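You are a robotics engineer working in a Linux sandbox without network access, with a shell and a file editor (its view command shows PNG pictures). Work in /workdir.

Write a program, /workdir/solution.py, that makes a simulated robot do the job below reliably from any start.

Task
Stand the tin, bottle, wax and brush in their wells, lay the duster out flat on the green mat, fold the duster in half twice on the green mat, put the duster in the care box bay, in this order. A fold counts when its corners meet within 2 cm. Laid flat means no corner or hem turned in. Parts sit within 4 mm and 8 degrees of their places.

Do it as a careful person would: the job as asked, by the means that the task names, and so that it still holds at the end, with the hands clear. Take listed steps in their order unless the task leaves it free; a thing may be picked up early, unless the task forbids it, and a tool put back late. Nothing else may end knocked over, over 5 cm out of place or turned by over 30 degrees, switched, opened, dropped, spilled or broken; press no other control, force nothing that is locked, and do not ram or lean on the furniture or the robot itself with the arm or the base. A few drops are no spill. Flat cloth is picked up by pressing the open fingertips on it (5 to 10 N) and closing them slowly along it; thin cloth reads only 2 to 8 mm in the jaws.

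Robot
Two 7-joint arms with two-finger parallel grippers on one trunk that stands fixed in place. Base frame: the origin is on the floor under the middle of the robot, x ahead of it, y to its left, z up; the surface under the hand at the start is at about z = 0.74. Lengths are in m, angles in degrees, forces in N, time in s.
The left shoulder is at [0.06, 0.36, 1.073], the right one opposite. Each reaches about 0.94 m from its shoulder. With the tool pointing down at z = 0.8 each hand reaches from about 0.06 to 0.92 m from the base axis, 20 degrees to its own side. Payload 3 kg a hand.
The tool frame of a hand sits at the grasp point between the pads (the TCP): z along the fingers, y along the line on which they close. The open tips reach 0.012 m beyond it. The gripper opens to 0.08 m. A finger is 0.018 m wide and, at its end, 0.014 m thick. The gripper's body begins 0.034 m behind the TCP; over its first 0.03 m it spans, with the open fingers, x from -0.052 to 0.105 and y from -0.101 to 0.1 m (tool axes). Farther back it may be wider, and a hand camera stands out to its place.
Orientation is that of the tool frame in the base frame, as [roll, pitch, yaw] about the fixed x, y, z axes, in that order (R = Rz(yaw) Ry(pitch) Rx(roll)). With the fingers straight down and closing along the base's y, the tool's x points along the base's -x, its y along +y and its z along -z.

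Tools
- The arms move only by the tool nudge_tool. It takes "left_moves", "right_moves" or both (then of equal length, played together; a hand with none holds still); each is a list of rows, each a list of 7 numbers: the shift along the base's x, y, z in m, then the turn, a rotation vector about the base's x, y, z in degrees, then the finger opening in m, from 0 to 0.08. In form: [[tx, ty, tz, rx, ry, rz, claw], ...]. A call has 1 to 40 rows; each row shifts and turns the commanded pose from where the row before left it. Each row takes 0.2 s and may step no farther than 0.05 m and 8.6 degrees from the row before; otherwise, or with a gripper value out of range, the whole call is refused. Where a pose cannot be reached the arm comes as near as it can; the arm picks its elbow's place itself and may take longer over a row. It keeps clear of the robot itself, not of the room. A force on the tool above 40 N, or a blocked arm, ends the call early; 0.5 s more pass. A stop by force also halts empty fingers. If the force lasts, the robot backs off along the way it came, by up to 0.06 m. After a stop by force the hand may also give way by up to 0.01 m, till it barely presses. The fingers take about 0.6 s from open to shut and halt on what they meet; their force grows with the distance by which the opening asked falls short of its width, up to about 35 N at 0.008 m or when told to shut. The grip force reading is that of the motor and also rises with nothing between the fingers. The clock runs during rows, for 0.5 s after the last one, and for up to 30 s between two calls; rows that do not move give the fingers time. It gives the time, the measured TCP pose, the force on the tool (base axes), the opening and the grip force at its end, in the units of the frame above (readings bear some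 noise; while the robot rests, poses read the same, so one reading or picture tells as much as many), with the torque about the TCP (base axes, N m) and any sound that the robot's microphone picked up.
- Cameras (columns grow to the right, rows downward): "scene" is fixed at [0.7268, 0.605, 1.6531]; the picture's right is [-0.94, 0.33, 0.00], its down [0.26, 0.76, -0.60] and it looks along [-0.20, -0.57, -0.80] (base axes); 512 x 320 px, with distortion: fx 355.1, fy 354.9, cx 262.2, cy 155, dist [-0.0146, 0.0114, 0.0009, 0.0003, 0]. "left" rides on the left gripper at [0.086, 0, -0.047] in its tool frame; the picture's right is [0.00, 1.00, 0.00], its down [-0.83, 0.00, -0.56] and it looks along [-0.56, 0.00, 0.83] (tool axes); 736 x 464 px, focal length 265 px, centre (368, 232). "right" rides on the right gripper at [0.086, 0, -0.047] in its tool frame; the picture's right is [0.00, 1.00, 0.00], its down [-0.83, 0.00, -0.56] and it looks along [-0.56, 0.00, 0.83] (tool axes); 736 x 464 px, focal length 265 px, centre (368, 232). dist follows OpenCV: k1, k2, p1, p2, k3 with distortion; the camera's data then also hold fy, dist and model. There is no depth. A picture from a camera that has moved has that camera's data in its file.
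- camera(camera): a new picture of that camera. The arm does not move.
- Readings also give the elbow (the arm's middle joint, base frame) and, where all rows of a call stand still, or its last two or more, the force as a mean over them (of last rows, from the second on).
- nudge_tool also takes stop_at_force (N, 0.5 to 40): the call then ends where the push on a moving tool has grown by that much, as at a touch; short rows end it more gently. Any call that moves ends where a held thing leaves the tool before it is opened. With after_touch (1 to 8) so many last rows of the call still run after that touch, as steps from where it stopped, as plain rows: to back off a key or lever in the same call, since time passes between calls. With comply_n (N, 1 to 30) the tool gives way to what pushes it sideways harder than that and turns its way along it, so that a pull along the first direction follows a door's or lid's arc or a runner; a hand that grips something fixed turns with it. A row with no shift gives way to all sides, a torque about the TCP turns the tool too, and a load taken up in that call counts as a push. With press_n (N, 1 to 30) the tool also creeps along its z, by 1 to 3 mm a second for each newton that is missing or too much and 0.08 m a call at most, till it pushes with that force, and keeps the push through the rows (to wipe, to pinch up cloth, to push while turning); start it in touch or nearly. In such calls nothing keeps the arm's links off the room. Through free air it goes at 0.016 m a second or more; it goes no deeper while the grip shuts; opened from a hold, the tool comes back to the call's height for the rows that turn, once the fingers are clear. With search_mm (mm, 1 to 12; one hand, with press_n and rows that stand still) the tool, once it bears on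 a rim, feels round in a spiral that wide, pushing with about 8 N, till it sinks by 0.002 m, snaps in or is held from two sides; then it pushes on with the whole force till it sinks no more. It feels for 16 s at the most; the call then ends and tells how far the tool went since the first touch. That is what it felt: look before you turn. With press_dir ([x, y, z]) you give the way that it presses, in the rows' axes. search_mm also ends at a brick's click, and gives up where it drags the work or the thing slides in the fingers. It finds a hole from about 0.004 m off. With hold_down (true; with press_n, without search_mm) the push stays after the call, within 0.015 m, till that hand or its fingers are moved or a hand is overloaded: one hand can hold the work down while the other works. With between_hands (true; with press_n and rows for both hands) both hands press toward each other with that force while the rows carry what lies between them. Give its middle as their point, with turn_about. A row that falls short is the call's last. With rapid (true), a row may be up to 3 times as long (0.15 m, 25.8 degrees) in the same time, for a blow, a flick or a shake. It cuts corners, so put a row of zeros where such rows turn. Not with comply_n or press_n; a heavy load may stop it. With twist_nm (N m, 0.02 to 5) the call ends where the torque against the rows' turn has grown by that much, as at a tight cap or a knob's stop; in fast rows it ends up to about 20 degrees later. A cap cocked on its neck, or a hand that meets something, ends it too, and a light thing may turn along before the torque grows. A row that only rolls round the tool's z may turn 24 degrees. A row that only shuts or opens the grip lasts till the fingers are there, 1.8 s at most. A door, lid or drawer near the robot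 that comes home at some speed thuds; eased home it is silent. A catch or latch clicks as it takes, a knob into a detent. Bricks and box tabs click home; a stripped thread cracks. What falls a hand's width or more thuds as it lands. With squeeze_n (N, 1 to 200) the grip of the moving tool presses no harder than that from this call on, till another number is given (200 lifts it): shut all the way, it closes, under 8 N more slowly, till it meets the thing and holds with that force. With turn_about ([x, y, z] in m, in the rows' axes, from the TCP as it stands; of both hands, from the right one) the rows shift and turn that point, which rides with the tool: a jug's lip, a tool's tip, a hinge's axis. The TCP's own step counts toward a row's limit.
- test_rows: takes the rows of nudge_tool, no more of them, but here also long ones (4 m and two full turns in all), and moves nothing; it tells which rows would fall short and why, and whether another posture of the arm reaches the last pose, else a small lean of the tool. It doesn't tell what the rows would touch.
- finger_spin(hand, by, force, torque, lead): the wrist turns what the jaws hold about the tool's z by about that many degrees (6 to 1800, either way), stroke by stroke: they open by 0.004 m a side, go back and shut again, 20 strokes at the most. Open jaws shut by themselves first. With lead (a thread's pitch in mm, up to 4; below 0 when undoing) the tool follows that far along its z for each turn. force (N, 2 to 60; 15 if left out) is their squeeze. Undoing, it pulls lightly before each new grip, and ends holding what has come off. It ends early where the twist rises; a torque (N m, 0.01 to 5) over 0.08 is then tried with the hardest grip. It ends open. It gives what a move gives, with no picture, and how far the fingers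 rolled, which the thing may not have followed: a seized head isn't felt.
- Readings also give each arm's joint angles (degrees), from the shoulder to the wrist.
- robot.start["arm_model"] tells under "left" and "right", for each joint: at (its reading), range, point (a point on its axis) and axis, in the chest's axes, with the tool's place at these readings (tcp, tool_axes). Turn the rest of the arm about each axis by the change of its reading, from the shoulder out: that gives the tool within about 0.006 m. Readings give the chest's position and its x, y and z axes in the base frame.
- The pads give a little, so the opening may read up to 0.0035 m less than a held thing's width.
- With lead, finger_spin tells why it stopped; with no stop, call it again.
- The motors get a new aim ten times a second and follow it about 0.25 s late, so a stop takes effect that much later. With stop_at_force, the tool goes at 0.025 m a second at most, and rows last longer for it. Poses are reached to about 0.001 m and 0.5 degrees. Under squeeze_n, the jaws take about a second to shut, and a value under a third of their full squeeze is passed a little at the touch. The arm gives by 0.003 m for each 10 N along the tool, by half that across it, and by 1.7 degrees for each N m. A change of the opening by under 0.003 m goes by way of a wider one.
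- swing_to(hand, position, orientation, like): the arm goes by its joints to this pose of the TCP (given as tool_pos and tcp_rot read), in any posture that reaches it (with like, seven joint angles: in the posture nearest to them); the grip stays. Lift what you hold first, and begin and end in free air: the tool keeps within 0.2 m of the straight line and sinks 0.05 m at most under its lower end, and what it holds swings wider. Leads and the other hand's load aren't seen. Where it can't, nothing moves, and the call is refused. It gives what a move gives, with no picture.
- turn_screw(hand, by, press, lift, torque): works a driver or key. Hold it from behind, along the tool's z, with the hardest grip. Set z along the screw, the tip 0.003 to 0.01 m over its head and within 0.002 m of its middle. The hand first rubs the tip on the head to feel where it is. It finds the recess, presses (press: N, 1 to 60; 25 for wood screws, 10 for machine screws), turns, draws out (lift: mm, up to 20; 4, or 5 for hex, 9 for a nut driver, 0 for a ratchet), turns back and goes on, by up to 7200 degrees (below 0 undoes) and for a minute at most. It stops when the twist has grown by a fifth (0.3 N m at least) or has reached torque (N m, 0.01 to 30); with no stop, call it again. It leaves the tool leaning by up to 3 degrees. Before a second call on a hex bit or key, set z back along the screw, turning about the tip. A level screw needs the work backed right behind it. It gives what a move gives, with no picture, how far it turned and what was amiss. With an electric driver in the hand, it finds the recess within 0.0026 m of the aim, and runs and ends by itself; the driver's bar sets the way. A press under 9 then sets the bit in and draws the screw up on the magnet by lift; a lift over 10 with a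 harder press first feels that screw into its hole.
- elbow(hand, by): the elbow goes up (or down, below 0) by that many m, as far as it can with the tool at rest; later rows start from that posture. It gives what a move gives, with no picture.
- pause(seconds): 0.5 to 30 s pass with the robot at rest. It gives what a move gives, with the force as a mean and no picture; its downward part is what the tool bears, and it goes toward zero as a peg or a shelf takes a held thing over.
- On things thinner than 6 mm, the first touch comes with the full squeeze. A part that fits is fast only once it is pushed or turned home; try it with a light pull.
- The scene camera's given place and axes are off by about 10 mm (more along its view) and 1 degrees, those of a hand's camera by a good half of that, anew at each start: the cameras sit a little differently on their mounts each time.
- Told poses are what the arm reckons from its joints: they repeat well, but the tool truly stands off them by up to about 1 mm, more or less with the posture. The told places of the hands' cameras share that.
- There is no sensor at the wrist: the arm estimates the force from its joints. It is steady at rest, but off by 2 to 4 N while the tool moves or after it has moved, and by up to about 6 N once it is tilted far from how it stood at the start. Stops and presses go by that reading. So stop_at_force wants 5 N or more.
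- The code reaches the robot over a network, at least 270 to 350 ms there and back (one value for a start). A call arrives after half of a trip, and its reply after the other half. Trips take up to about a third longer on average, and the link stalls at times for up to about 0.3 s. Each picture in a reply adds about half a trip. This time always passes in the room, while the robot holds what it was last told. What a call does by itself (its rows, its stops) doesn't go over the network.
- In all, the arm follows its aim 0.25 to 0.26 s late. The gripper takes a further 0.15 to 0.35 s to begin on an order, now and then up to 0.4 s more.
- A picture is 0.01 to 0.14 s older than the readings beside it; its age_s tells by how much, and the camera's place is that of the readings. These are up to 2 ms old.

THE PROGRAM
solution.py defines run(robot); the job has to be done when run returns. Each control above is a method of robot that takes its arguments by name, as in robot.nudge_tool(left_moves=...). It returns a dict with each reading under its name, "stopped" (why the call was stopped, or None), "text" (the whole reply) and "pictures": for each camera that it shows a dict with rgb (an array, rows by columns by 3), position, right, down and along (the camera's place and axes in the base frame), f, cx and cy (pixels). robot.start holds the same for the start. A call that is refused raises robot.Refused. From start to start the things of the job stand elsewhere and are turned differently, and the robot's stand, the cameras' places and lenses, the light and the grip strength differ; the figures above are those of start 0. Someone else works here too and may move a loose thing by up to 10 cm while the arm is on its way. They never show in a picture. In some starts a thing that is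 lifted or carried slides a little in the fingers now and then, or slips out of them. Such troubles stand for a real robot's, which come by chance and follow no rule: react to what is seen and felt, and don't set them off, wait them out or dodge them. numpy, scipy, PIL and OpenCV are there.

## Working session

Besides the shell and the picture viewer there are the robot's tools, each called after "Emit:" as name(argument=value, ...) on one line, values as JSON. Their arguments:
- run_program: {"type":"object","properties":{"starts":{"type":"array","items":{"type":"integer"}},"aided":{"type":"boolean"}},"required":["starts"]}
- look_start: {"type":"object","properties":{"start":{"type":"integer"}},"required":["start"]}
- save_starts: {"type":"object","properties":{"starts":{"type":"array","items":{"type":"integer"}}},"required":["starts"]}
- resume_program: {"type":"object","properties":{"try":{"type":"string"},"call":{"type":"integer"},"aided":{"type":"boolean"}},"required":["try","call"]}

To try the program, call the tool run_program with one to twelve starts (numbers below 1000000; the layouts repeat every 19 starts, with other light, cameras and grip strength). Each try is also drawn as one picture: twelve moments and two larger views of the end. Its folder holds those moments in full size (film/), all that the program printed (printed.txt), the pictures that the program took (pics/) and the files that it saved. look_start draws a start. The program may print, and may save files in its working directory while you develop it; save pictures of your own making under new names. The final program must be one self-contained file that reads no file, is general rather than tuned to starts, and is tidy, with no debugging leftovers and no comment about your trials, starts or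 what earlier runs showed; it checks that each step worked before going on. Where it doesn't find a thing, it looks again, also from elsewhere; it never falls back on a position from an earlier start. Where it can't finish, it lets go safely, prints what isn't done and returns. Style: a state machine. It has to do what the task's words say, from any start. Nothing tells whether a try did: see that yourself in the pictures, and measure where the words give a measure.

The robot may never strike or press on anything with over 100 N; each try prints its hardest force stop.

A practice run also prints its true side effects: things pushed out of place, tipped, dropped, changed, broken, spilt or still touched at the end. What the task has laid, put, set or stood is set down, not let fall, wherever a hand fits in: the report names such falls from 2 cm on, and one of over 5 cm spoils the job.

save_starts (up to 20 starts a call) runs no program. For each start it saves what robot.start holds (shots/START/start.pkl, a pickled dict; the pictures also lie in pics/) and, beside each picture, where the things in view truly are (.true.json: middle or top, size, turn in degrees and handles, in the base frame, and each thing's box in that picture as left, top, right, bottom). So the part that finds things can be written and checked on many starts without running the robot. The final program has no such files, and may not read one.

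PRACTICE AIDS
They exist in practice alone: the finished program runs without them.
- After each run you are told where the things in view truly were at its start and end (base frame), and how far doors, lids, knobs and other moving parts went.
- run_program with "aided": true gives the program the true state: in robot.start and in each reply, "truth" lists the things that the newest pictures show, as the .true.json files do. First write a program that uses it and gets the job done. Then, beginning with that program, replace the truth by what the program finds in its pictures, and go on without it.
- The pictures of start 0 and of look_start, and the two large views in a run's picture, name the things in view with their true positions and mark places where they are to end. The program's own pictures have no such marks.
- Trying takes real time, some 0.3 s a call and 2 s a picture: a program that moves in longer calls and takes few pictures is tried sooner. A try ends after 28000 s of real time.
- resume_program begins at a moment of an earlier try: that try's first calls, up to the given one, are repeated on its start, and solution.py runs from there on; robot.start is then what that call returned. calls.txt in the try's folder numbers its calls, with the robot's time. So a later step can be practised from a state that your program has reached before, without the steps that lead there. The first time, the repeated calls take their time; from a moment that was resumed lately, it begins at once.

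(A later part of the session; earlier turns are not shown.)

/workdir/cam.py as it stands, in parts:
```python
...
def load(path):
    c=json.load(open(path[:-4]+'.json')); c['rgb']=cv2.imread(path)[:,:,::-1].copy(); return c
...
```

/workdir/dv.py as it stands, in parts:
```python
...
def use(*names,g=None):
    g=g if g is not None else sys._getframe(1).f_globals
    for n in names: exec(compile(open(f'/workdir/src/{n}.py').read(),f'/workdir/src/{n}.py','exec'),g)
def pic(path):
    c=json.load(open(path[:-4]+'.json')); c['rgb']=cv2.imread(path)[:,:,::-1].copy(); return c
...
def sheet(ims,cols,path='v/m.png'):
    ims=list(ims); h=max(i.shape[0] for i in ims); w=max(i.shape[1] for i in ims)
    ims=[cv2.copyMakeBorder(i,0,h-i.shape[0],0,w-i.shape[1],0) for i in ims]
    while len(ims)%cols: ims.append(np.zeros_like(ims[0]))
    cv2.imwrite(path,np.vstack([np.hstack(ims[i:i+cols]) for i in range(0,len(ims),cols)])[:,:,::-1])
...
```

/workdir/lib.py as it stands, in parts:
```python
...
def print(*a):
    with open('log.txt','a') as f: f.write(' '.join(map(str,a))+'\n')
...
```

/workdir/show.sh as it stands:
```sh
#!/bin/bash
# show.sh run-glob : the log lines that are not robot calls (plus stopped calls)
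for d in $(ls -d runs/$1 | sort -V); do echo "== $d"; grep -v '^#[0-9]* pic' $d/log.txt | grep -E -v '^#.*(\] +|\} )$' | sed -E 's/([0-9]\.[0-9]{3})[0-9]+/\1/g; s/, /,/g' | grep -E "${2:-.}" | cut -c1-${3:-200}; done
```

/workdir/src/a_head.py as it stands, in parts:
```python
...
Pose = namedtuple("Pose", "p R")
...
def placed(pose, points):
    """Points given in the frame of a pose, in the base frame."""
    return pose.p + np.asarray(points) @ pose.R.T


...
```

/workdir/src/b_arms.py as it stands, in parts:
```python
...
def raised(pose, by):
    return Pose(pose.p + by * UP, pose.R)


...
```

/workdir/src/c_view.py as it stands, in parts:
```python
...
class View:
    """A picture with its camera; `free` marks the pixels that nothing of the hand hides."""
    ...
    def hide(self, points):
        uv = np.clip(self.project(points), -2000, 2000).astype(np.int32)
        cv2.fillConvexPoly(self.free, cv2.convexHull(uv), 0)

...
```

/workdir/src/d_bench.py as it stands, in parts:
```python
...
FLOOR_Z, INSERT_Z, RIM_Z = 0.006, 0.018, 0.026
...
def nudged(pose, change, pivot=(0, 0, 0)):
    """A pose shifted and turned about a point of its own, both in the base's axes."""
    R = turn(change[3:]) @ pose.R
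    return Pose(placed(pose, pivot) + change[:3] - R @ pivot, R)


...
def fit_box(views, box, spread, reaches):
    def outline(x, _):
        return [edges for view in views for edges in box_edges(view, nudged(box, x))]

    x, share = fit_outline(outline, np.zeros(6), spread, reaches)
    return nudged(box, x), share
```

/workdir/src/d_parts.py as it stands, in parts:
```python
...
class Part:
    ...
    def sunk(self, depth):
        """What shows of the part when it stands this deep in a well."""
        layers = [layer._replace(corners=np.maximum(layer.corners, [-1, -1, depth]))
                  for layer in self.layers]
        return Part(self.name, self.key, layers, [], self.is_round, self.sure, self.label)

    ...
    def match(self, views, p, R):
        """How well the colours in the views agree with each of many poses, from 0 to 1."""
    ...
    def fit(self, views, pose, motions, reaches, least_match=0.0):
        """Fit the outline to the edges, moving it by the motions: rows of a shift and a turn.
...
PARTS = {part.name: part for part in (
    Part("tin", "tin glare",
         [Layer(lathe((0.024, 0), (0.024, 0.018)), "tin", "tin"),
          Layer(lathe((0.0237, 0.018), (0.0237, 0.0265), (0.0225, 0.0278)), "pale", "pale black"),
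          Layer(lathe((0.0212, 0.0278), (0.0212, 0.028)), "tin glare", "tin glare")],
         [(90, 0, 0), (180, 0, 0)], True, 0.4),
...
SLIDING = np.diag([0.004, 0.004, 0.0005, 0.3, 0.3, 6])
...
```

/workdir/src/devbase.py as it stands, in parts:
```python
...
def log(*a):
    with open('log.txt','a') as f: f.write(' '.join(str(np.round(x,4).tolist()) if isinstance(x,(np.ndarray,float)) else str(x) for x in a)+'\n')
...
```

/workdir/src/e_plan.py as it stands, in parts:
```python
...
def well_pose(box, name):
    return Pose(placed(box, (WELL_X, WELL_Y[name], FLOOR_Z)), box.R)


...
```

```bash
cd /workdir && cat dv.py && cat t_well.py && cat src/d_bench.py && cat src/c_view.py
```

```text
# dev helpers: exec the source modules, load saved pictures
import json,glob,pickle,os,sys,cv2,numpy as np
def use(*names,g=None):
    g=g if g is not None else sys._getframe(1).f_globals
    for n in names: exec(compile(open(f'/workdir/src/{n}.py').read(),f'/workdir/src/{n}.py','exec'),g)
def pic(path):
    c=json.load(open(path[:-4]+'.json')); c['rgb']=cv2.imread(path)[:,:,::-1].copy(); return c
def files(d): return [x for x in sorted(glob.glob(d+'/pics/*.png')) if 'scene' not in x]
def sheet(ims,cols,path='v/m.png'):
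    ims=list(ims); h=max(i.shape[0] for i in ims); w=max(i.shape[1] for i in ims)
    ims=[cv2.copyMakeBorder(i,0,h-i.shape[0],0,w-i.shape[1],0) for i in ims]
    while len(ims)%cols: ims.append(np.zeros_like(ims[0]))
    cv2.imwrite(path,np.vstack([np.hstack(ims[i:i+cols]) for i in range(0,len(ims),cols)])[:,:,::-1])
def load_run(d,g):
    """calibrated views of a run: dict file number -> (view, following log lines)"""
    import re
    fs=files(d); jaw={'left':0.08,'right':0.08}; info={}; cur=None
    for l in open(d+'/log.txt'):
        m=re.match(r'#\d+ t=\S+ r=\S+ (\w+) .* w (\S+) q',l)
        if m: jaw[m[1]]=float(m[2]); cur=None
        m=re.search(r'pic .*?(\d+_(\w+)\.png)',l)
        if m and m[2]!='scene': cur=m[1]; info[cur]=[jaw[m[2]],'']
        elif cur: info[cur][1]+=l
    cache=d+'/cal.pkl'
    S={h:[g['View'](pic(f),0.08) for f in fs if h in os.path.basename(f)][:3] for h in ('left','right')} if not os.path.exists(cache) else None
    if S:
        al=S['left']+S['right']; mat,box,E,q=g['calibrate'](S,g['find_mat'](al)[1],g['find_box'](al)[1])
        pickle.dump((tuple(mat),tuple(box),E,{h:S[h][2].cast for h in S}),open(cache,'wb'))
    mat,box,E,C=pickle.load(open(cache,'rb'))
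    def view(name):
        h=name[4:-4] if name[3]=='_' else name[5:-4]
        return g['View'](pic(d+'/pics/'+name),info[name][0],E[h],C[h])
    return g['Pose'](*mat),g['Pose'](*box),info,view
from dv import *
use('a_head','b_arms','c_view','d_bench','d_parts')
def rect(x,y,a,b,da,db):
    p,t=rectangle(0,0,a,b,INSERT_Z,.002); return p*[1+da/a,1+db/b,1]+[x,y,0],t
for d in sorted(glob.glob('runs/010_*'))+['runs/009_start0']:
    mat,box,info,view=load_run(d,globals())
    names=[k for k,v in info.items() if v[1].startswith('sight tin')][:1]+[k for k,v in info.items() if v[1].startswith('sight bottle')][:1]+[k for k,v in info.items() if v[1].startswith('seated? tin') and 'noted' not in v[1]][:1]
    for k in names:
        v=view(k); b,_=fit_box([v],box,[.002,.002,.001,.2,.2,.4],(8,5,3,2))
        def outline(x,_):
            bb=nudged(b,x[:6]); y=x[6:]
            c=joined(circle(WELL_X+y[0],WELL_Y['bottle']+y[1],0.016+y[2],INSERT_Z,48),rect(WELL_X+y[3],WELL_Y['wax']+y[4],.018,.013,y[5],y[6]),rect(WELL_X+y[7],WELL_Y['brush']+y[8],.03,.013,y[9],y[10]),lines(((INSERT_X+y[11],-0.105,INSERT_Z),(INSERT_X+y[11],0.105,INSERT_Z))))
            return [edges_of(v,bb,c,'tan'),edges_of(v,bb,RIM_EDGES)]
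        x,s=fit_outline(outline,np.zeros(18),[.001,.001,.001,.2,.2,.3]+[.003]*12,(6,4,3,2,2))
        print(d[5:],k,round(s,2),np.round(x[6:]*1e3,1).tolist())


# ------------------------------------------------------------------ the mat and the box

MAT_HALF = 0.195
MAT_RULING = np.arange(-0.175, 0.18, 0.05)
MAT_GRID = lines(*[((g, -0.175, 0), (g, 0.175, 0)) for g in MAT_RULING],
                 *[((-0.175, g, 0), (0.175, g, 0)) for g in MAT_RULING], gap=0.0125)
MAT_BORDER = rectangle(0, 0, MAT_HALF, MAT_HALF, 0, gap=0.0125)

# The box's own x points from the bay to the wells; heights count from the table.
BOX_HALF, BOX_WALL = np.array([0.143, 0.12]), 0.006
FLOOR_Z, INSERT_Z, RIM_Z = 0.006, 0.018, 0.026
INSERT_X, WELL_X = 0.063, 0.1002
WELL_Y = {"tin": 0.0805, "bottle": 0.017, "wax": -0.034, "brush": -0.0851}
BAY_MIDDLE = np.array([-0.0375, 0.0, FLOOR_Z])
WELL_RIMS = {"tin": circle(WELL_X, WELL_Y["tin"], 0.0253, INSERT_Z, 72),
             "bottle": circle(WELL_X, WELL_Y["bottle"], 0.0163, INSERT_Z, 48),
             "wax": rectangle(WELL_X, WELL_Y["wax"], 0.0183, 0.0133, INSERT_Z, 0.002),
             "brush": rectangle(WELL_X, WELL_Y["brush"], 0.0303, 0.0133, INSERT_Z, 0.002)}
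INSERT_EDGES = joined(*WELL_RIMS.values(),
                      lines(((INSERT_X, -0.105, INSERT_Z), (INSERT_X, 0.105, INSERT_Z))))
RIM_EDGES = rectangle(0, 0, *BOX_HALF, RIM_Z, gap=0.008)
BENCH_MIDDLE = np.array([0.65, 0.0, TABLE_Z])
MOUNT_SPREAD = [0.004, 0.004, 0.008, 0.6, 0.6, 0.6]


def edges_of(view, pose, curve, cue=None):
    return Edges(view, placed(pose, curve[0]), curve[1] @ pose.R.T, cue)


def box_edges(view, box):
    return [edges_of(view, box, INSERT_EDGES, "tan"), edges_of(view, box, RIM_EDGES)]


def nudged(pose, change, pivot=(0, 0, 0)):
    """A pose shifted and turned about a point of its own, both in the base's axes."""
    R = turn(change[3:]) @ pose.R
    return Pose(placed(pose, pivot) + change[:3] - R @ pivot, R)


def match_plan(chart, layers, plan, turns):
    """Best level pose of a plan, a function from own x and y to weights for each layer."""
    reach = int(0.29 / chart.cell)
    offsets = np.mgrid[-reach:reach + 1, -reach:reach + 1].transpose(1, 2, 0) * chart.cell
    image = cv2.copyMakeBorder(cv2.merge(layers), *[reach] * 4, cv2.BORDER_CONSTANT)
    best = (0.0, None)
    for yaw in turns:
        x, y = (offsets @ turn(yaw * UP)[:2, :2]).transpose(2, 0, 1)
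        template = cv2.merge([np.float32(weights) for weights in plan(x, y)])
        _, score, _, at = cv2.minMaxLoc(cv2.matchTemplate(image, template, cv2.TM_CCORR))
        score /= np.maximum(template, 0).sum()
        if score > best[0]:
            best = (score, level_pose(*chart.place(at)[:2], yaw))
    return best


def find_mat(views):
    chart = Chart(BENCH_MIDDLE, 0.66, 0.006)

    def plan(x, y):
        edge = np.maximum(abs(x), abs(y))
        return [np.where(edge < MAT_HALF, 1, -1) * (edge < MAT_HALF + 0.03)]

    green = chart.merge(views, lambda v: np.maximum(v.likeness("mat"), v.blueness() > 0))
    return match_plan(chart, [green], plan, range(-45, 45, 3))


def find_box(views):
    chart = Chart(BENCH_MIDDLE + INSERT_Z * UP, 0.66, 0.006)

    def plan(x, y):
        edge = np.maximum(abs(x) - BOX_HALF[0], abs(y) - BOX_HALF[1])
        insert = (x > INSERT_X) & (edge < -BOX_WALL)
        around = (edge > 0) & (edge < 0.03)
        return [((edge < 0) & ~insert) - 1.0 * around, 2.0 * insert - ((edge < 0.03) & ~insert)]

    layers = [chart.merge(views, lambda v: v.likeness(name)) for name in ("walnut", "tan")]
    return match_plan(chart, layers, plan, range(-180, 180, 4))


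def calibrate(views, mat, box):
    """Fit the places of the mat, the box and each hand's camera on its mount, all together."""

    def outline(x, _):
        mat, box, edges = level_pose(*x[:3]), level_pose(*x[3:6]), []
        for hand, error in zip(HANDS, x[6:].reshape(2, 6)):
            for view in views[hand]:
                view = view.corrected(error)
                edges += [edges_of(view, mat, MAT_GRID, "ridge"),
                          edges_of(view, mat, MAT_BORDER, "mat"), *box_edges(view, box)]
        return edges

    first = [v for pose in (mat, box) for v in (*pose.p[:2], bearing(pose.R[:, 0]))] + [0] * 12
    x, share = fit_outline(outline, first, [0.01, 0.01, 2] * 2 + MOUNT_SPREAD * 2,
                           (14, 10, 6, 3, 2, 2))
    return level_pose(*x[:3]), level_pose(*x[3:6]), dict(zip(HANDS, x[6:].reshape(2, 6))), share


def fit_box(views, box, spread, reaches):
    def outline(x, _):
        return [edges for view in views for edges in box_edges(view, nudged(box, x))]

    x, share = fit_outline(outline, np.zeros(6), spread, reaches)
    return nudged(box, x), share


# ------------------------------------------------------------------ pictures

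CAMERA_AT = np.array([0.086, 0.0, -0.047])
CAMERA_AXES = np.array([[0.0, 1.0, 0.0], [-0.829, 0.0, -0.559], [-0.559, 0.0, 0.829]])
CAMERA_TILT = 34.0


# Mean and scatter of log(red / green), log(green / blue) and log(green), the table being zero.
COLOURS = {
    "pale": ((0.0, 0.03, 0.1), (0.06, 0.06, 0.4)),
    "black": ((0.0, 0.0, -1.25), (0.09, 0.09, 0.38)),
    "mat": ((-0.61, 0.19, -0.1), (0.07, 0.04, 0.5)),
    "tin": ((-0.38, 0.08, -0.45), (0.11, 0.045, 0.55)),
    "glare": ((-0.19, 0.01, 0.2), (0.045, 0.04, 0.35)),
    "sheen": ((-0.01, -0.04, -0.65), (0.04, 0.04, 0.18)),
    "amber": ((0.41, 0.72, -0.8), (0.06, 0.22, 0.35)),
    "wax": ((0.16, 0.72, -0.1), (0.045, 0.15, 0.5)),
    "beech": ((0.17, 0.25, -0.05), (0.035, 0.055, 0.4)),
    "walnut": ((0.28, 0.22, -0.5), (0.05, 0.1, 0.35)),
    "tan": ((0.23, 0.41, 0.05), (0.03, 0.04, 0.3)),
}


def eye_pose(target, yaw, tilt, distance):
    """Tool pose whose camera looks at the target, tilted off the vertical towards yaw."""
    R = tool(yaw, tilt - CAMERA_TILT)
    return Pose(np.array(target) - distance * R @ CAMERA_AXES[2] - R @ CAMERA_AT, R)


def box_corners(low, high):
    return np.array(list(itertools.product(*zip(low, high))))


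def lattice(low, high, counts):
    return np.array(list(itertools.product(*map(np.linspace, low, high, counts))))


def sample(image, uv):
    """Values of an image at pixel positions of any shape."""
    flat = uv.reshape(-1, uv.shape[-2], 2).astype(np.float32)
    values = cv2.remap(image, flat[..., 0], flat[..., 1], cv2.INTER_LINEAR,
                       borderMode=cv2.BORDER_REPLICATE)
    return values.reshape(uv.shape[:-1] + image.shape[2:])


class View:
    """A picture with its camera; `free` marks the pixels that nothing of the hand hides."""

    def __init__(self, picture, jaw=None, error=np.zeros(6), cast=None):
        self.image = cv2.GaussianBlur(picture["rgb"].astype(np.float32), (0, 0), 0.7)
        self.told = Pose(np.array(picture["position"], float), Rotation.from_matrix(
            np.array([picture[k] for k in ("right", "down", "along")], float).T).as_matrix())
        self.eye = self.corrected(error).eye
        self.focal = np.array([picture["f"], picture.get("fy", picture["f"])])
        self.centre = np.array([picture["cx"], picture["cy"]]) - 0.5
        self.free = np.zeros(self.image.shape[:2], np.float32)
        self.free[2:-2, 2:-2] = 1
        if jaw is not None:
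            self._hide_fingers(jaw)
        self._balance(cast)

    def _balance(self, cast):
        """Take out the camera's colour cast and exposure, by the grey of the table."""
        red, green, blue = cv2.split(np.log(self.image + 4))
        self.colour = cv2.merge([red - green, green - blue, green])
        uv = np.stack(np.meshgrid(np.arange(0.0, red.shape[1], 4),
                                  np.arange(0.0, red.shape[0], 4)), -1)
        x, y, _ = self.on_level(uv, TABLE_Z).transpose(2, 0, 1)
        on_bench = (abs(x - 0.75) < 0.3) & (abs(y) < 0.6) & (self.free[::4, ::4] > 0)
        seen = np.vstack([self.colour[::4, ::4][on_bench], [[0.04, 0.1, 4.9]] * 50])
        if cast is None:
            casts, tree = lattice((-0.16, -0.1), (0.24, 0.3), (21, 21)), cKDTree(seen[::3, :2])
            votes = sum(tree.query_ball_point(casts + offset, 0.035, return_length=True) ** 0.5
                        for offset in (0, COLOURS["mat"][0][:2]))
            cast = casts[np.argmax(votes)]
            for window in (0.05, 0.04):
                near = np.linalg.norm(seen[:, :2] - cast, axis=1) < window
                cast = np.median(np.vstack([seen[near, :2], cast]), 0)
        plain = np.minimum(*[np.linalg.norm(seen[:, :2] - cast - COLOURS[name][0][:2], axis=1)
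                             for name in ("pale", "mat")]) < 0.08
        plain[-50:] = True
        self.cast = cast
        self.colour -= np.float32([*cast, np.median(seen[plain, 2])])
        self._likeness = {}

    def likeness(self, paint):
        """How much each pixel looks like one of the named COLOURS, from 0 to 1."""
        if paint not in self._likeness:
            distance = np.min([cv2.transform(((self.colour - mean) / scatter) ** 2, np.ones((1, 3)))
                               for mean, scatter in np.float32([COLOURS[n] for n in paint.split()])], 0)
            self._likeness[paint] = 1 / (1 + (distance / 6) ** 2)
        return self._likeness[paint]

    def blueness(self):
        """Above zero on the duster, below on the mat, the table and the box."""
        return -self.colour[..., 1] - 0.1 + np.minimum(0, -self.colour[..., 0] - 0.05)

    def _hide_fingers(self, jaw):
        tip = box_corners((-0.012, -0.002, -0.012), (0.011, 0.016, 0.013))
        root = box_corners((-0.013, 0.0, -0.042), (0.013, 0.028, -0.012))
        for side, block in itertools.product((1, -1), (tip, root)):
            local = ((block + [0, jaw / 2, 0]) * [1, side, 1] - CAMERA_AT) @ CAMERA_AXES.T
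            self.hide(placed(self.told, local))

    def hide(self, points):
        uv = np.clip(self.project(points), -2000, 2000).astype(np.int32)
        cv2.fillConvexPoly(self.free, cv2.convexHull(uv), 0)

    def corrected(self, error):
        """The same picture from a camera that is off by a shift and a turn in its own axes."""
        view = copy.copy(self)
        view.eye = Pose(placed(self.told, error[:3]), self.told.R @ turn(error[3:]))
        return view

    def project(self, points):
        local = (points - self.eye.p) @ self.eye.R
        return self.centre + self.focal * local[..., :2] / np.maximum(local[..., 2:], 1e-3)

    def on_level(self, uv, z):
        """The points at height z that these pixels show."""
        rays = np.concatenate([(uv - self.centre) / self.focal, np.ones_like(uv[..., :1])], -1)
        rays = rays @ self.eye.R.T
        return self.eye.p + rays * (z - self.eye.p[2]) / np.minimum(rays[..., 2:], -1e-3)


class Chart:
    """A square grid over a level plane; rows run along x and columns along y."""

    def __init__(self, middle, half, cell):
        self.cell = cell
        self.low = np.array(middle, float) - [half, half, 0]
        self.size = int(round(2 * half / cell)) + 1
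        self.points = self.place(np.stack(np.meshgrid(*[np.arange(self.size)] * 2), -1))

    def place(self, uv):
        uv = np.asarray(uv, float)
        return self.low + self.cell * np.stack([uv[..., 1], uv[..., 0], 0 * uv[..., 0]], -1)

    def draw(self, view, image):
        """The image of a view laid on this grid, and where that view sees the grid."""
        uv = np.clip(view.project(self.points), -10, 2000)
        return sample(image, uv), sample(view.free, uv) > 0.99

    def merge(self, views, image_of):
        """The mean over the views that see each cell."""
        drawn = [self.draw(view, image_of(view)) for view in views]
        count = sum(seen for _, seen in drawn)
        return (sum(image * seen for image, seen in drawn) / np.maximum(count, 1)).astype(np.float32)


# ------------------------------------------------------------------ fitting outlines

# The cue is "ridge" for a thin bright line, else the paint that ends at the edge, if any.
Edges = namedtuple("Edges", "view points tangents cue")


def lines(*ends, gap=0.004):
    """Points and tangents along straight lines, given by their two ends."""
    points, tangents = [], []
    for a, b in np.array(ends, float):
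        count = max(2, int(round(norm(b - a) / gap)))
        points += [a + s * (b - a) for s in (np.arange(count) + 0.7) / (count + 0.4)]
        tangents += [unit(b - a)] * count
    return np.array(points), np.array(tangents)


def rectangle(x, y, half_x, half_y, z, gap=0.004):
    ring = [(x + a * half_x, y + b * half_y, z) for a, b in ((1, 1), (-1, 1), (-1, -1), (1, -1))]
    return lines(*zip(ring, ring[1:] + ring[:1]), gap=gap)


def circle(x, y, radius, z, count=36):
    spokes = np.array([compass(a) for a in np.arange(count) * 360 / count])
    return np.array([x, y, z]) + radius * spokes, np.cross(UP, spokes)


def joined(*curves):
    return tuple(np.concatenate(column) for column in zip(*curves))


def seek_edges(edges, reach):
    """For each outline point: the picture's normal, the way to the edge on it, and a weight."""
    view = edges.view
    uv = view.project(edges.points)
    along = view.project(edges.points + 0.001 * edges.tangents) - uv
    along /= np.maximum(np.linalg.norm(along, axis=1, keepdims=True), 1e-9)
    normal = np.stack([-along[:, 1], along[:, 0]], 1)
    ticks = np.arange(-reach - 2, reach + 2.1, 0.5)
    track = uv[:, None] + ticks[:, None] * normal[:, None]
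    track = np.clip(track, -10, 2000)
    profile = sum(sample(view.image, track + s * along[:, None]) for s in (-1.5, 0, 1.5)) / 3
    if edges.cue == "ridge":
        grey = profile.mean(2)
        response = 2 * (grey[:, 4:-4] - np.maximum(grey[:, :-8], grey[:, 8:]))
    else:
        response = np.linalg.norm(profile[:, 6:-2] - profile[:, 2:-6], axis=2)
    response = response / (profile.mean((1, 2))[:, None] + 20)
    ticks = ticks[4:-4]
    peaks = np.zeros_like(response)
    top = (response[:, 1:-1] >= response[:, :-2]) & (response[:, 1:-1] >= response[:, 2:])
    peaks[:, 1:-1] = top * np.sqrt(np.maximum(response[:, 1:-1], 0))
    favour = np.exp(-0.7 * (ticks / reach) ** 2)
    if edges.cue not in (None, "ridge"):
        alike = sample(view.likeness(edges.cue), track)
        favour = favour * (0.4 + abs(alike[:, 8:] - alike[:, :-8]))
    best = np.clip(np.argmax(peaks * favour, 1), 1, len(ticks) - 2)
    rows = np.arange(len(uv))
    a, b, c = (response[rows, best + k] for k in (-1, 0, 1))
    way = ticks[best] + 0.25 * (c - a) / np.maximum(2 * b - a - c, 1e-6)
    seen = sample(view.free, track).min(1) > 0.99
    weight = np.clip((peaks[rows, best] ** 2 - 0.04) / 0.12, 0, 1) * seen
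    return normal, np.clip(way, -reach, reach), weight, seen


def fit_outline(outline, x, spread, reaches):
    """Least squares fit of outline(x, near), a list of Edges, to the edges in the pictures.

    The outline is the one that shows at the values `near`.  `spread` is the expected error of
    each first guess.  Gives the fitted values and the share of the outline that is on an edge.
    """
    first, x, spread = np.array(x, float), np.array(x, float), np.array(spread, float)

    def pixels(values):
        return np.concatenate([e.view.project(e.points) for e in outline(values, x)])

    for reach in reaches:
        normal, way, weight, seen = joined(*[seek_edges(e, reach) for e in outline(x, x)])
        uv = pixels(x)
        slope = np.stack([((pixels(x + 0.01 * d) - uv) * normal).sum(1) * 100
                          for d in np.diag(spread)], 1)
        slope[~seen] = 0
        step = np.zeros(len(x))
        for scale in np.geomspace(reach / 2, max(0.5, reach / 6), 8):
            w = weight / (1 + ((way - slope @ step) / scale) ** 2) ** 2 / 4
            step = np.linalg.solve((slope.T * w) @ slope + np.eye(len(x)),
                                   (slope.T * w) @ way - (x - first) / spread)
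        x = x + step * spread
    hits = (abs(way - slope @ step) < 1.2) & (weight > 0.2)
    return x, hits.sum() / max(seen.sum(), 20)
```

```bash
cd /workdir && cat > t_seat.py <<'EOF'
from dv import *
V={}
use('a_head','b_arms','c_view','d_bench','d_parts','e_plan')
import re
WELL_DEPTH = INSERT_Z - FLOOR_Z
SUNK = {name: part.sunk(WELL_DEPTH) for name, part in PARTS.items()}
STANDING, LEVEL = [0.002, 0.002, 0.001, 0.2, 0.2, 0.4], [0.002, 0.002, 1e-5, 0.001, 0.001, 0.4]
for d in sorted(glob.glob('runs/'+sys.argv[1])):
    E,C,mat,box=pickle.load(open(d+'/cal.dev','rb')); box=Pose(*box)
    jaw={'left':0.08,'right':0.08}; L=open(d+'/log.txt').read().split('\n'); seated=[]
    shots={}
    with open(d+'/shots.pkl','rb') as g:
        while 1:
            try: s=pickle.load(g); shots[os.path.basename(s['file'])]=s
            except EOFError: break
    for i,l in enumerate(L):
        m=re.match(r'#\d+ t=\S+ r=\S+ (\w+) .* w (\S+) q',l)
        if m: jaw[m[1]]=float(m[2])
        m=re.search(r'pic .*?(\d+_(\w+)\.png)',l)
        if m and m[2]!='scene' and L[i+1].startswith('seated?') and not L[i+2].startswith(('seated?','noted')):
            name=L[i+1].split()[1]; h=m[2]
            v=View(pic(d+'/pics/'+m[1]),jaw[h],E[h],C[h])
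            T=shots[m[1]]['truth']
            bx=[t for k,t in T.items() if 'box' in k][0]
            b0=box
            for n in PARTS:
                if n==name: break
            v2=copy.copy(v); v2.free=v.free.copy()
            for n in PARTS:
                v2.hide(placed(well_pose(box,n),PARTS[n].corners))
                if n==name: break
            b,share=fit_box([v2],box,STANDING,(16,10,5,3,2))
            well=well_pose(b,name)
            p,s=SUNK[name].fit([v],well,SLIDING/4,(4,2))
            out=[]
            P=PARTS[name]
            for ax,half in ((1,P.size[0]/2),(0,P.size[1]/2)):
              for sg in (1,-1):
                if ax==0 and name=='brush': continue
                ang=np.degrees(np.arcsin(min(0.4,WELL_DEPTH/2/half)))
                q=nudged(well,np.r_[0,0,half*np.sin(np.radians(ang)),sg*ang*well.R[:,ax]])
                q2,s2=SUNK[name].fit([v],q,SLIDING/4,(4,2)); out.append(round(s2,2))
            q2,s2=SUNK[name].fit([v],raised(well,WELL_DEPTH),SLIDING/4,(4,2))
            tz=T[{'tin':'dubbin tin','bottle':'oil bottle','wax':'wax block','brush':'horsehair brush'}[name]]['centre'][2]
            print(d[5:],m[1],name,'old',L[i+1].split()[2][:4],'box',round(share,2),'level',round(s,2),np.round((p.p-well.p)*1e3,1)[:2],'cocked',out,'on top',round(s2,2),'z',tz)
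EOF
python3 t_seat.py '055_*' 2>&1 | cut -c1-170
```

```text
055_start24 051_left.png tin old 0.21 box 0.99 level 0.66 [-0.7 -1.2] cocked [np.float64(0.14), np.float64(0.22), np.float64(0.23), np.float64(0.2)] on top 0.14 z 0.76
055_start24 075_left.png bottle old 0.53 box 1.0 level 0.52 [0.9 0.5] cocked [np.float64(0.0), np.float64(0.05), np.float64(0.02), np.float64(0.01)] on top 0.28 z 0.785
055_start24 097_left.png wax old 0.48 box 0.94 level 0.55 [ 0.4 -0.2] cocked [np.float64(0.29), np.float64(0.17), np.float64(0.12), np.float64(0.23)] on top 0.43 z 0.763
055_start24 118_left.png brush old 0.52 box 0.96 level 0.52 [-0.1 -0.3] cocked [np.float64(0.39), np.float64(0.29)] on top 0.37 z 0.763
055_start38 050_left.png tin old 0.54 box 1.0 level 0.54 [-0.5 -0. ] cocked [np.float64(0.1), np.float64(0.13), np.float64(0.15), np.float64(0.15)] on top 0.12 z 0.76
055_start38 076_left.png bottle old 0.41 box 0.98 level 0.41 [-0.1 -0.9] cocked [np.float64(0.01), np.float64(0.0), np.float64(0.05), np.float64(0.01)] on top 0.14 z 0.78
055_start38 113_left.png wax old 0.09 box 0.99 level 0.24 [-0.2 -0.7] cocked [np.float64(0.06), np.float64(0.04), np.float64(0.22), np.float64(0.07)] on top 0.1 z 0.763
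055_start38 173_left.png brush old 0.35 box 0.97 level 0.35 [-0.1 -0.6] cocked [np.float64(0.18), np.float64(0.18)] on top 0.15 z 0.763
055_start39 035_left.png tin old 0.53 box 1.0 level 0.53 [0.2 1.2] cocked [np.float64(0.1), np.float64(0.13), np.float64(0.1), np.float64(0.18)] on top 0.11 z 0.76
055_start39 074_left.png bottle old 0.45 box 0.99 level 0.51 [-0.9 -0.2] cocked [np.float64(0.04), np.float64(0.02), np.float64(0.0), np.float64(0.02)] on top 0.12 z 0.78
055_start39 104_left.png wax old 0.12 box 1.0 level 0.15 [0.2 0.2] cocked [np.float64(0.07), np.float64(0.04), np.float64(0.35), np.float64(0.09)] on top 0.16 z 0.763
055_start39 128_left.png brush old 0.36 box 0.99 level 0.39 [-1.1  0.1] cocked [np.float64(0.15), np.float64(0.12)] on top 0.19 z 0.763
055_start40 035_left.png tin old 0.58 box 0.95 level 0.59 [ 0.7 -0.9] cocked [np.float64(0.14), np.float64(0.17), np.float64(0.3), np.float64(0.16)] on top 0.23 z 0.76
055_start40 058_left.png bottle old 0.40 box 0.99 level 0.5 [0.6 0.7] cocked [np.float64(0.05), np.float64(0.0), np.float64(0.03), np.float64(0.0)] on top 0.18 z 0.785
055_start40 082_left.png wax old 0.03 box 0.81 level 0.54 [0.  0.6] cocked [np.float64(0.3), np.float64(0.15), np.float64(0.14), np.float64(0.16)] on top 0.44 z 0.763
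055_start40 105_right.png brush old 0.33 box 0.91 level 0.34 [0.5 0.1] cocked [np.float64(0.13), np.float64(0.1)] on top 0.25 z 0.763
055_start41 034_left.png tin old 0.55 box 1.0 level 0.55 [0.2 1.1] cocked [np.float64(0.12), np.float64(0.15), np.float64(0.16), np.float64(0.19)] on top 0.13 z 0.76
055_start41 059_left.png bottle old 0.55 box 1.0 level 0.55 [ 0.6 -0. ] cocked [np.float64(0.0), np.float64(0.06), np.float64(0.07), np.float64(0.03)] on top 0.21 z 0.785
055_start41 082_left.png wax old 0.21 box 0.99 level 0.14 [0.3 0.4] cocked [np.float64(0.1), np.float64(0.03), np.float64(0.21), np.float64(0.07)] on top 0.14 z 0.763
055_start41 105_left.png brush old 0.52 box 0.71 level 0.14 [-0.1  0. ] cocked [np.float64(0.1), np.float64(0.04)] on top 0.16 z 0.769
055_start42 035_left.png tin old 0.63 box 0.97 level 0.64 [0.6 0.3] cocked [np.float64(0.16), np.float64(0.2), np.float64(0.24), np.float64(0.25)] on top 0.26 z 0.76
055_start42 058_left.png bottle old 0.63 box 0.97 level 0.65 [1.4 0.5] cocked [np.float64(0.12), np.float64(0.0), np.float64(0.0), np.float64(0.01)] on top 0.15 z 0.785
055_start42 081_left.png wax old 0.33 box 1.0 level 0.31 [0.8 0.8] cocked [np.float64(0.07), np.float64(0.05), np.float64(0.22), np.float64(0.13)] on top 0.15 z 0.763
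055_start42 103_left.png brush old 0.28 box 0.79 level 0.18 [-0.1 -0.9] cocked [np.float64(0.23), np.float64(0.13)] on top 0.29 z 0.763
055_start44 034_left.png tin old 0.62 box 0.99 level 0.62 [ 0.3 -0.6] cocked [np.float64(0.15), np.float64(0.17), np.float64(0.29), np.float64(0.18)] on top 0.24 z 0.76
055_start44 057_left.png bottle old 0.48 box 0.96 level 0.51 [ 0.2 -0.8] cocked [np.float64(0.06), np.float64(0.0), np.float64(0.03), np.float64(0.0)] on top 0.14 z 0.785
055_start44 081_left.png wax old 0.02 box 0.99 level 0.25 [ 0.3 -0.5] cocked [np.float64(0.08), np.float64(0.05), np.float64(0.13), np.float64(0.07)] on top 0.18 z 0.763
055_start44 110_right.png brush old 0.32 box 0.81 level 0.34 [ 0.  -0.5] cocked [np.float64(0.17), np.float64(0.17)] on top 0.2 z 0.763
055_start48 034_left.png tin old 0.47 box 0.97 level 0.48 [-0.1  0.6] cocked [np.float64(0.19), np.float64(0.18), np.float64(0.16), np.float64(0.14)] on top 0.25 z 0.76
055_start48 057_left.png bottle old 0.42 box 0.98 level 0.41 [-0.2  0.5] cocked [np.float64(0.05), np.float64(0.0), np.float64(0.03), np.float64(0.01)] on top 0.28 z 0.78
055_start48 080_left.png wax old 0.54 box 0.78 level 0.68 [-0.8  0.1] cocked [np.float64(0.29), np.float64(0.28), np.float64(0.11), np.float64(0.1)] on top 0.47 z 0.763
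055_start48 103_right.png brush old 0.41 box 0.78 level 0.17 [-0.4  0.3] cocked [np.float64(0.11), np.float64(0.06)] on top 0.06 z 0.763
055_start50 034_left.png tin old 0.66 box 1.0 level 0.61 [ 0.3 -1.1] cocked [np.float64(0.16), np.float64(0.16), np.float64(0.18), np.float64(0.13)] on top 0.13 z 0.76
055_start50 057_left.png bottle old 0.51 box 0.98 level 0.55 [-0.7  0.8] cocked [np.float64(0.06), np.float64(0.0), np.float64(0.02), np.float64(0.04)] on top 0.16 z 0.78
055_start50 080_left.png wax old 0.25 box 1.0 level 0.29 [0.2 0.8] cocked [np.float64(0.06), np.float64(0.04), np.float64(0.21), np.float64(0.08)] on top 0.15 z 0.763
055_start50 102_left.png brush old 0.31 box 1.0 level 0.34 [ 0.4 -0.6] cocked [np.float64(0.1), np.float64(0.08)] on top 0.17 z 0.763
055_start52 034_left.png tin old 0.45 box 0.99 level 0.45 [-0.3  0.3] cocked [np.float64(0.15), np.float64(0.18), np.float64(0.13), np.float64(0.1)] on top 0.18 z 0.76
055_start52 079_left.png bottle old 0.48 box 1.0 level 0.48 [0.1 0.1] cocked [np.float64(0.08), np.float64(0.0), np.float64(0.02), np.float64(0.0)] on top 0.19 z 0.785
055_start52 100_left.png wax old 0.52 box 0.98 level 0.62 [ 0.  -0.7] cocked [np.float64(0.29), np.float64(0.23), np.float64(0.14), np.float64(0.12)] on top 0.48 z 0.763
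055_start52 122_left.png brush old 0.43 box 0.56 level 0.21 [-0.2  0.6] cocked [np.float64(0.2), np.float64(0.11)] on top 0.18 z 0.763
055_start54 052_left.png tin old 0.27 box 0.97 level 0.35 [-0.2  0.1] cocked [np.float64(0.11), np.float64(0.2), np.float64(0.15), np.float64(0.31)] on top 0.17 z 0.76
055_start54 078_left.png bottle old 0.46 box 0.97 level 0.46 [0.2 0.9] cocked [np.float64(0.02), np.float64(0.03), np.float64(0.05), np.float64(0.03)] on top 0.14 z 0.785
055_start54 100_left.png wax old 0.65 box 0.93 level 0.66 [0.4 0.1] cocked [np.float64(0.31), np.float64(0.16), np.float64(0.12), np.float64(0.18)] on top 0.46 z 0.763
055_start54 122_right.png brush old 0.53 box 0.76 level 0.17 [0.1 0. ] cocked [np.float64(0.07), np.float64(0.06)] on top 0.27 z 0.763
055_start56 035_left.png tin old 0.59 box 1.0 level 0.55 [-0.5  0.4] cocked [np.float64(0.1), np.float64(0.15), np.float64(0.25), np.float64(0.15)] on top 0.1 z 0.76
055_start56 060_right.png bottle old 0.46 box 0.99 level 0.47 [-0.1 -0.2] cocked [np.float64(0.0), np.float64(0.06), np.float64(0.03), np.float64(0.02)] on top 0.09 z 0.7
055_start56 088_left.png wax old 0.32 box 1.0 level 0.33 [0.4 0.5] cocked [np.float64(0.06), np.float64(0.04), np.float64(0.2), np.float64(0.06)] on top 0.19 z 0.763
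```

```bash
cd /workdir && python3 - <<'EOF'
from dv import *
ims=[]
for f,box in (('055_start41/pics/105_left.png',None),('055_start52/pics/122_left.png',None),('055_start41/pics/107_left.png',None),('055_start41/pics/082_left.png',None)):
    ims.append(cv2.imread('runs/'+f)[:,:,::-1])
sheet(ims,2)
EOF
```

```text
(no output)
```

View /workdir/v/m.png

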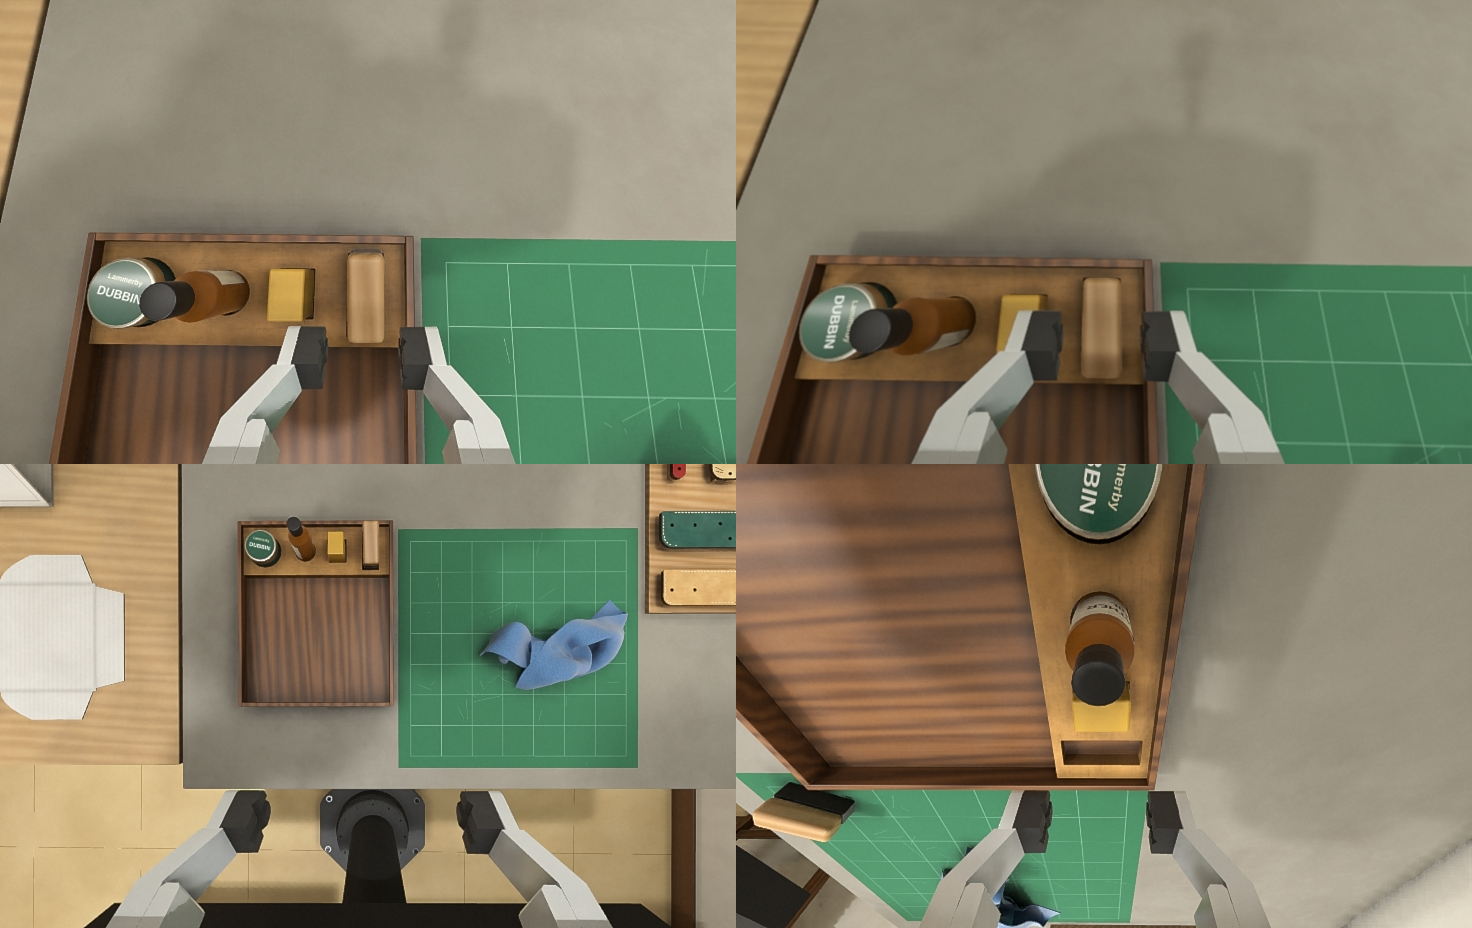

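```bash
cd /workdir && cat > t_srch.py <<'EOF'
import glob,re,numpy as np
from scipy.spatial.transform import Rotation as Ro
import collections
ov=collections.defaultdict(list); n=collections.Counter()
for d in sorted(glob.glob('runs/*_start*')):
    try: L=open(d+'/log.txt').read().split('\n')
    except: continue
    part=None
    for i,l in enumerate(L):
        if l.startswith('plan '): part=l.split()[1]
        if l.startswith('inserted'): n[part]+=1
        if l.startswith('searched'):
            r=[Ro.from_euler('xyz',eval(re.search(r'rot (\[.*?\])',x)[1]),degrees=True) for x in L[:i] if re.match(r'#\d+ t=',x)][-3:]
            tilt=np.degrees((r[2]*r[0].inv()).magnitude())
            nxt=next((x for x in L[i:] if x.startswith(('seated? '+part,'sight'))),'')
            z=re.search(r"ERR', \[(.*?)\]",nxt)
            if int(d[5:8])>=12: print(d[5:],part,l[9:].split(']')[0][:26],'tilt %.1f'%tilt,nxt[:6],z and z[1])
        if l.startswith('seated?') and (L[i+1].startswith(('seated?','noted')) or L[i-1].startswith(('seated?','overview'))) and int(d[5:8])>=14:
            z=re.search(r"ERR', \[(.*?)\]",l)
            if z:
                e=eval(z[1])
                if abs(e[0])<8 and abs(e[1])<8: ov[l.split()[1],abs(e[2])<1.5].append(float(l.split()[2]))
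print(n)
for k,v in sorted(ov.items()): print(k,len(v),np.round(sorted(v)[:12],2),np.round(np.median(v),2))
EOF
python3 t_srch.py | cut -c1-150
```

```text
022_start17 tin [-1.1865, -1.4007, 2.7259 tilt 0.6 seated -1.5, 2.8, 0.0
022_start17 brush [3.7906, -1.8777, 2.5582 tilt 0.4 seated -4.2, 2.8, 0.0, 0.1
042_start10 brush [1.9669, 5.6441, 10.9445 tilt 0.4 sight  2.3, 0.5, 2.4, -0.2
042_start10 brush [-1.357, 5.2869, -0.0349 tilt 0.3 seated 1.8, -2.6, 0.0, 0.2
042_start14 wax [-2.9212, -2.0395, -0.8323 tilt 0.2 seated 0.9, 1.9, 0.0, -0.0
042_start16 wax [-2.0127, -2.0885, -0.263 tilt 0.8 seated 0.6, 1.9, 0.0, 0.0
042_start6 wax [-2.4951, -1.0458, 4.8755 tilt 0.5 seated 2.3, 2.0, 0.0, -0.2
044_start38 bottle [-1.3338, 1.7897, 2.2443 tilt 0.1 seated 0.4, -1.2, 0.0
044_start40 wax [-1.8092, 1.6563, 0.0749 tilt 0.8 seated -0.8, -0.8, 0.0, -1.1
044_start50 brush [-3.1459, 0.447, 0.729 tilt 0.6 seated 2.5, -0.9, 0.0, -0.6
044_start52 bottle [-0.7201, -1.4035, 0.8516 tilt 0.9 seated -0.5, 1.1, 0.0
044_start52 wax [0.2208, -6.6722, -2.9143 tilt 0.6 seated -2.3, 6.6, 0.0, 0.2
055_start24 bottle [0.7038, -0.0505, 0.6818 tilt 0.3 seated -3.1, -0.7, 0.0
055_start38 wax [-0.87, -4.4258, -0.5498 tilt 0.5 seated 0.3, 5.8, 0.0, -1.1
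055_start39 wax [3.8737, -0.7376, 11.8347 tilt 0.5 sight  -0.1, -0.8, -0.2, -0.0
055_start39 wax [0.3779, -5.0755, 0.3335 tilt 0.6 seated -0.2, 4.0, 0.0, 0.1
055_start39 brush [0.0088, 0.2878, 1.6159 tilt 0.4 seated 0.2, -0.6, 0.0, 0.2
055_start40 wax [0.2123, 3.2228, -1.2563 tilt 1.0 seated -1.7, -3.1, 0.0, -1.1
055_start41 bottle [0.1065, -0.0967, 1.1337 tilt 0.5 seated -1.9, 0.1, 0.0
055_start41 brush [-0.6649, -0.5697, 2.2493 tilt 7.0 seated -3.0, 0.8, -6.0, -0.9
055_start44 wax [6.0396, -2.5982, 0.1274 tilt 0.4 seated -6.5, 2.6, 0.0, -0.1
Counter({'tin': 31, 'bottle': 30, 'brush': 30, 'wax': 29})
('bottle', True) 145 [0.4  0.43 0.43 0.44 0.44 0.44 0.44 0.45 0.45 0.45 0.45 0.45] 0.51
('brush', False) 7 [0.07 0.09 0.13 0.15 0.21 0.24 0.24] 0.15
('brush', True) 83 [0.24 0.25 0.25 0.26 0.26 0.26 0.26 0.26 0.26 0.27 0.27 0.27] 0.31
('tin', True) 182 [0.44 0.45 0.45 0.46 0.47 0.47 0.47 0.48 0.48 0.48 0.48 0.48] 0.57
('wax', True) 120 [0.27 0.3  0.31 0.31 0.31 0.32 0.32 0.33 0.33 0.33 0.34 0.34] 0.41
```

```bash
cd /workdir && cat > t_moved.py <<'EOF'
import sys,glob,pickle,os,numpy as np
for d in sorted(glob.glob('runs/'+sys.argv[1])):
    if not os.path.exists(d+'/shots.pkl'): continue
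    last={}; out=[]
    with open(d+'/shots.pkl','rb') as g:
        while 1:
            try: s=pickle.load(g)
            except EOFError: break
            for k in s['now']:
                t=s['truth'][k]
                if any(w in k for w in ('duster','dubbin','oil bottle','wax block','horsehair','well')) or 'centre' not in t: continue
                c=np.r_[np.array(t['centre'])*1e3,t.get('yaw',0)]
                if k in last and (np.abs(c-last[k][1]).max()>6): out.append(f"   {k} #{last[k][0]}->#{s['n']} {np.round(c-last[k][1]).tolist()}")
                last[k]=(s['n'],c)
    if out: print(d); print('\n'.join(out))
EOF
python3 t_moved.py '05[0-5]_*'; ./show.sh '055_start42' 'ACT|SETB' 90
```

```text
runs/051_start11
   ring tab #17->#18 [0.0, 156.0, 0.0, 0.0]
   ring tab #18->#33 [0.0, -156.0, 0.0, 0.0]
   ring tab #64->#65 [0.0, 156.0, 0.0, 0.0]
runs/051_start27
   ring tab #42->#57 [0.0, 156.0, 0.0, 0.0]
   ring tab #58->#80 [0.0, -156.0, 0.0, 0.0]
   ring tab #80->#81 [0.0, 156.0, 0.0, 0.0]
runs/051_start30
   ring tab #55->#78 [0.0, 156.0, 0.0, 0.0]
runs/051_start34
   ring tab #48->#64 [0.0, 156.0, 0.0, 0.0]
runs/051_start36
   ring tab #48->#49 [0.0, 156.0, 0.0, 0.0]
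   ring tab #49->#64 [0.0, -156.0, 0.0, 0.0]
runs/051_start46
   ring tab #16->#17 [0.0, 156.0, 0.0, 0.0]
   ring tab #17->#41 [0.0, -156.0, 0.0, 0.0]
   ring tab #41->#57 [0.0, 156.0, 0.0, 0.0]
   ring tab #73->#87 [0.0, -156.0, 0.0, 0.0]
   ring tab #87->#88 [0.0, 156.0, 0.0, 0.0]
runs/051_start49
   ring tab #17->#31 [0.0, -156.0, 0.0, 0.0]
   ring tab #32->#61 [0.0, 156.0, 0.0, 0.0]
runs/051_start55
   ring tab #47->#62 [0.0, 156.0, 0.0, 0.0]
   ring tab #63->#77 [0.0, -156.0, 0.0, 0.0]
runs/051_start65
   ring tab #40->#41 [0.0, 156.0, 0.0, 0.0]
   ring tab #56->#70 [0.0, -156.0, 0.0, 0.0]
   ring tab #70->#71 [0.0, 156.0, 0.0, 0.0]
runs/051_start66
   ring tab #28->#42 [0.0, -156.0, 0.0, 0.0]
runs/051_start68
   ring tab #63->#86 [0.0, 156.0, 0.0, 0.0]
runs/051_start87
   ring tab #64->#87 [0.0, 156.0, 0.0, 0.0]
runs/055_start24
   ring tab #103->#117 [0.0, 156.0, 0.0, 0.0]
   ring tab #133->#148 [0.0, -156.0, 0.0, 0.0]
   ring tab #149->#164 [0.0, 156.0, 0.0, 0.0]
runs/055_start38
   ring tab #167->#181 [0.0, 156.0, 0.0, 0.0]
runs/055_start39
   wooden care box #70->#76 [-7.0, 1.0, 0.0, 0.0]
   ring tab #152->#193 [0.0, 156.0, 0.0, 0.0]
runs/055_start40
   ring tab #91->#92 [0.0, 156.0, 0.0, 0.0]
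   ring tab #92->#108 [0.0, -156.0, 0.0, 0.0]
   ring tab #108->#109 [0.0, 156.0, 0.0, 0.0]
   ring tab #139->#154 [0.0, -156.0, 0.0, 0.0]
   ring tab #154->#155 [0.0, 156.0, 0.0, 0.0]
runs/055_start41
   ring tab #117->#118 [0.0, 156.0, 0.0, 0.0]
   ring tab #134->#189 [0.0, -156.0, 0.0, 0.0]
   ring tab #189->#190 [0.0, 156.0, 0.0, 0.0]
runs/055_start42
   pocket panel #89->#105 [-3.0, -3.0, 0.0, -13.0]
   ring tab #89->#105 [0.0, 156.0, 0.0, 0.0]
   ring tab #106->#121 [0.0, -156.0, 0.0, 0.0]
   ring tab #121->#138 [0.0, 156.0, 0.0, 0.0]
   ring tab #154->#168 [0.0, -156.0, 0.0, 0.0]
   ring tab #168->#169 [0.0, 156.0, 0.0, 0.0]
   ring tab #169->#183 [0.0, -156.0, 0.0, 0.0]
   ring tab #183->#184 [0.0, 156.0, 0.0, 0.0]
   ring tab #206->#218 [0.0, -156.0, 0.0, 0.0]
   ring tab #218->#219 [0.0, 156.0, 0.0, 0.0]
   ring tab #234->#264 [0.0, -156.0, 0.0, 0.0]
   ring tab #264->#307 [0.0, 156.0, 0.0, 0.0]
runs/055_start44
   ring tab #97->#98 [0.0, 156.0, 0.0, 0.0]
   ring tab #98->#114 [0.0, -156.0, 0.0, 0.0]
   ring tab #114->#115 [0.0, 156.0, 0.0, 0.0]
   ring tab #115->#130 [0.0, -156.0, 0.0, 0.0]
   ring tab #130->#131 [0.0, 156.0, 0.0, 0.0]
   ring tab #131->#145 [0.0, -156.0, 0.0, 0.0]
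   ring tab #145->#146 [0.0, 156.0, 0.0, 0.0]
   ring tab #236->#250 [0.0, -156.0, 0.0, 0.0]
   ring tab #250->#251 [0.0, 156.0, 0.0, 0.0]
   ring tab #251->#265 [0.0, -156.0, 0.0, 0.0]
   ring tab #265->#266 [0.0, 156.0, 0.0, 0.0]
runs/055_start48
   ring tab #91->#92 [0.0, 156.0, 0.0, 0.0]
   ring tab #125->#138 [0.0, -156.0, 0.0, 0.0]
   ring tab #180->#196 [0.0, 156.0, 0.0, 0.0]
   ring tab #197->#276 [0.0, -156.0, 0.0, 0.0]
   ring tab #277->#299 [0.0, 156.0, 0.0, 0.0]
runs/055_start50
   ring tab #89->#103 [0.0, 156.0, 0.0, 0.0]
runs/055_start52
   ring tab #105->#106 [0.0, 156.0, 0.0, 0.0]
   ring tab #106->#120 [0.0, -156.0, 0.0, 0.0]
   ring tab #120->#121 [0.0, 156.0, 0.0, 0.0]
   ring tab #121->#165 [0.0, -156.0, 0.0, 0.0]
   ring tab #165->#166 [0.0, 156.0, 0.0, 0.0]
runs/055_start54
   ring tab #107->#285 [0.0, 156.0, 0.0, 0.0]
runs/055_start56
   ring tab #99->#114 [0.0, -156.0, 0.0, 0.0]
   ring tab #115->#129 [0.0, 156.0, 0.0, 0.0]
== runs/055_start42
ACT tip [0.509,-0.011] [0.648,-0.151] 0.304
ACT tip [0.652,0.072] [0.494,-0.116] 0.307
ACT tip [0.744,0.048] [0.777,-0.182] 0.312
ACT hem [0.473,-0.029] [0.460,-0.208] 0.453
ACT hem [0.548,0.023] [0.753,-0.023] 0.49
ACT hem [0.535,-0.015] [0.573,-0.215] 0.535
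ACT fold1
ACT fold2
ACT unfold
ACT tip [0.611,0.017] [0.58,-0.260] 0.323
ACT hem [0.703,0.063] [0.518,-0.034] 0.515
ACT square
ACT slide
ACT fold1
ACT fold2
ACT smooth
ACT stow
```

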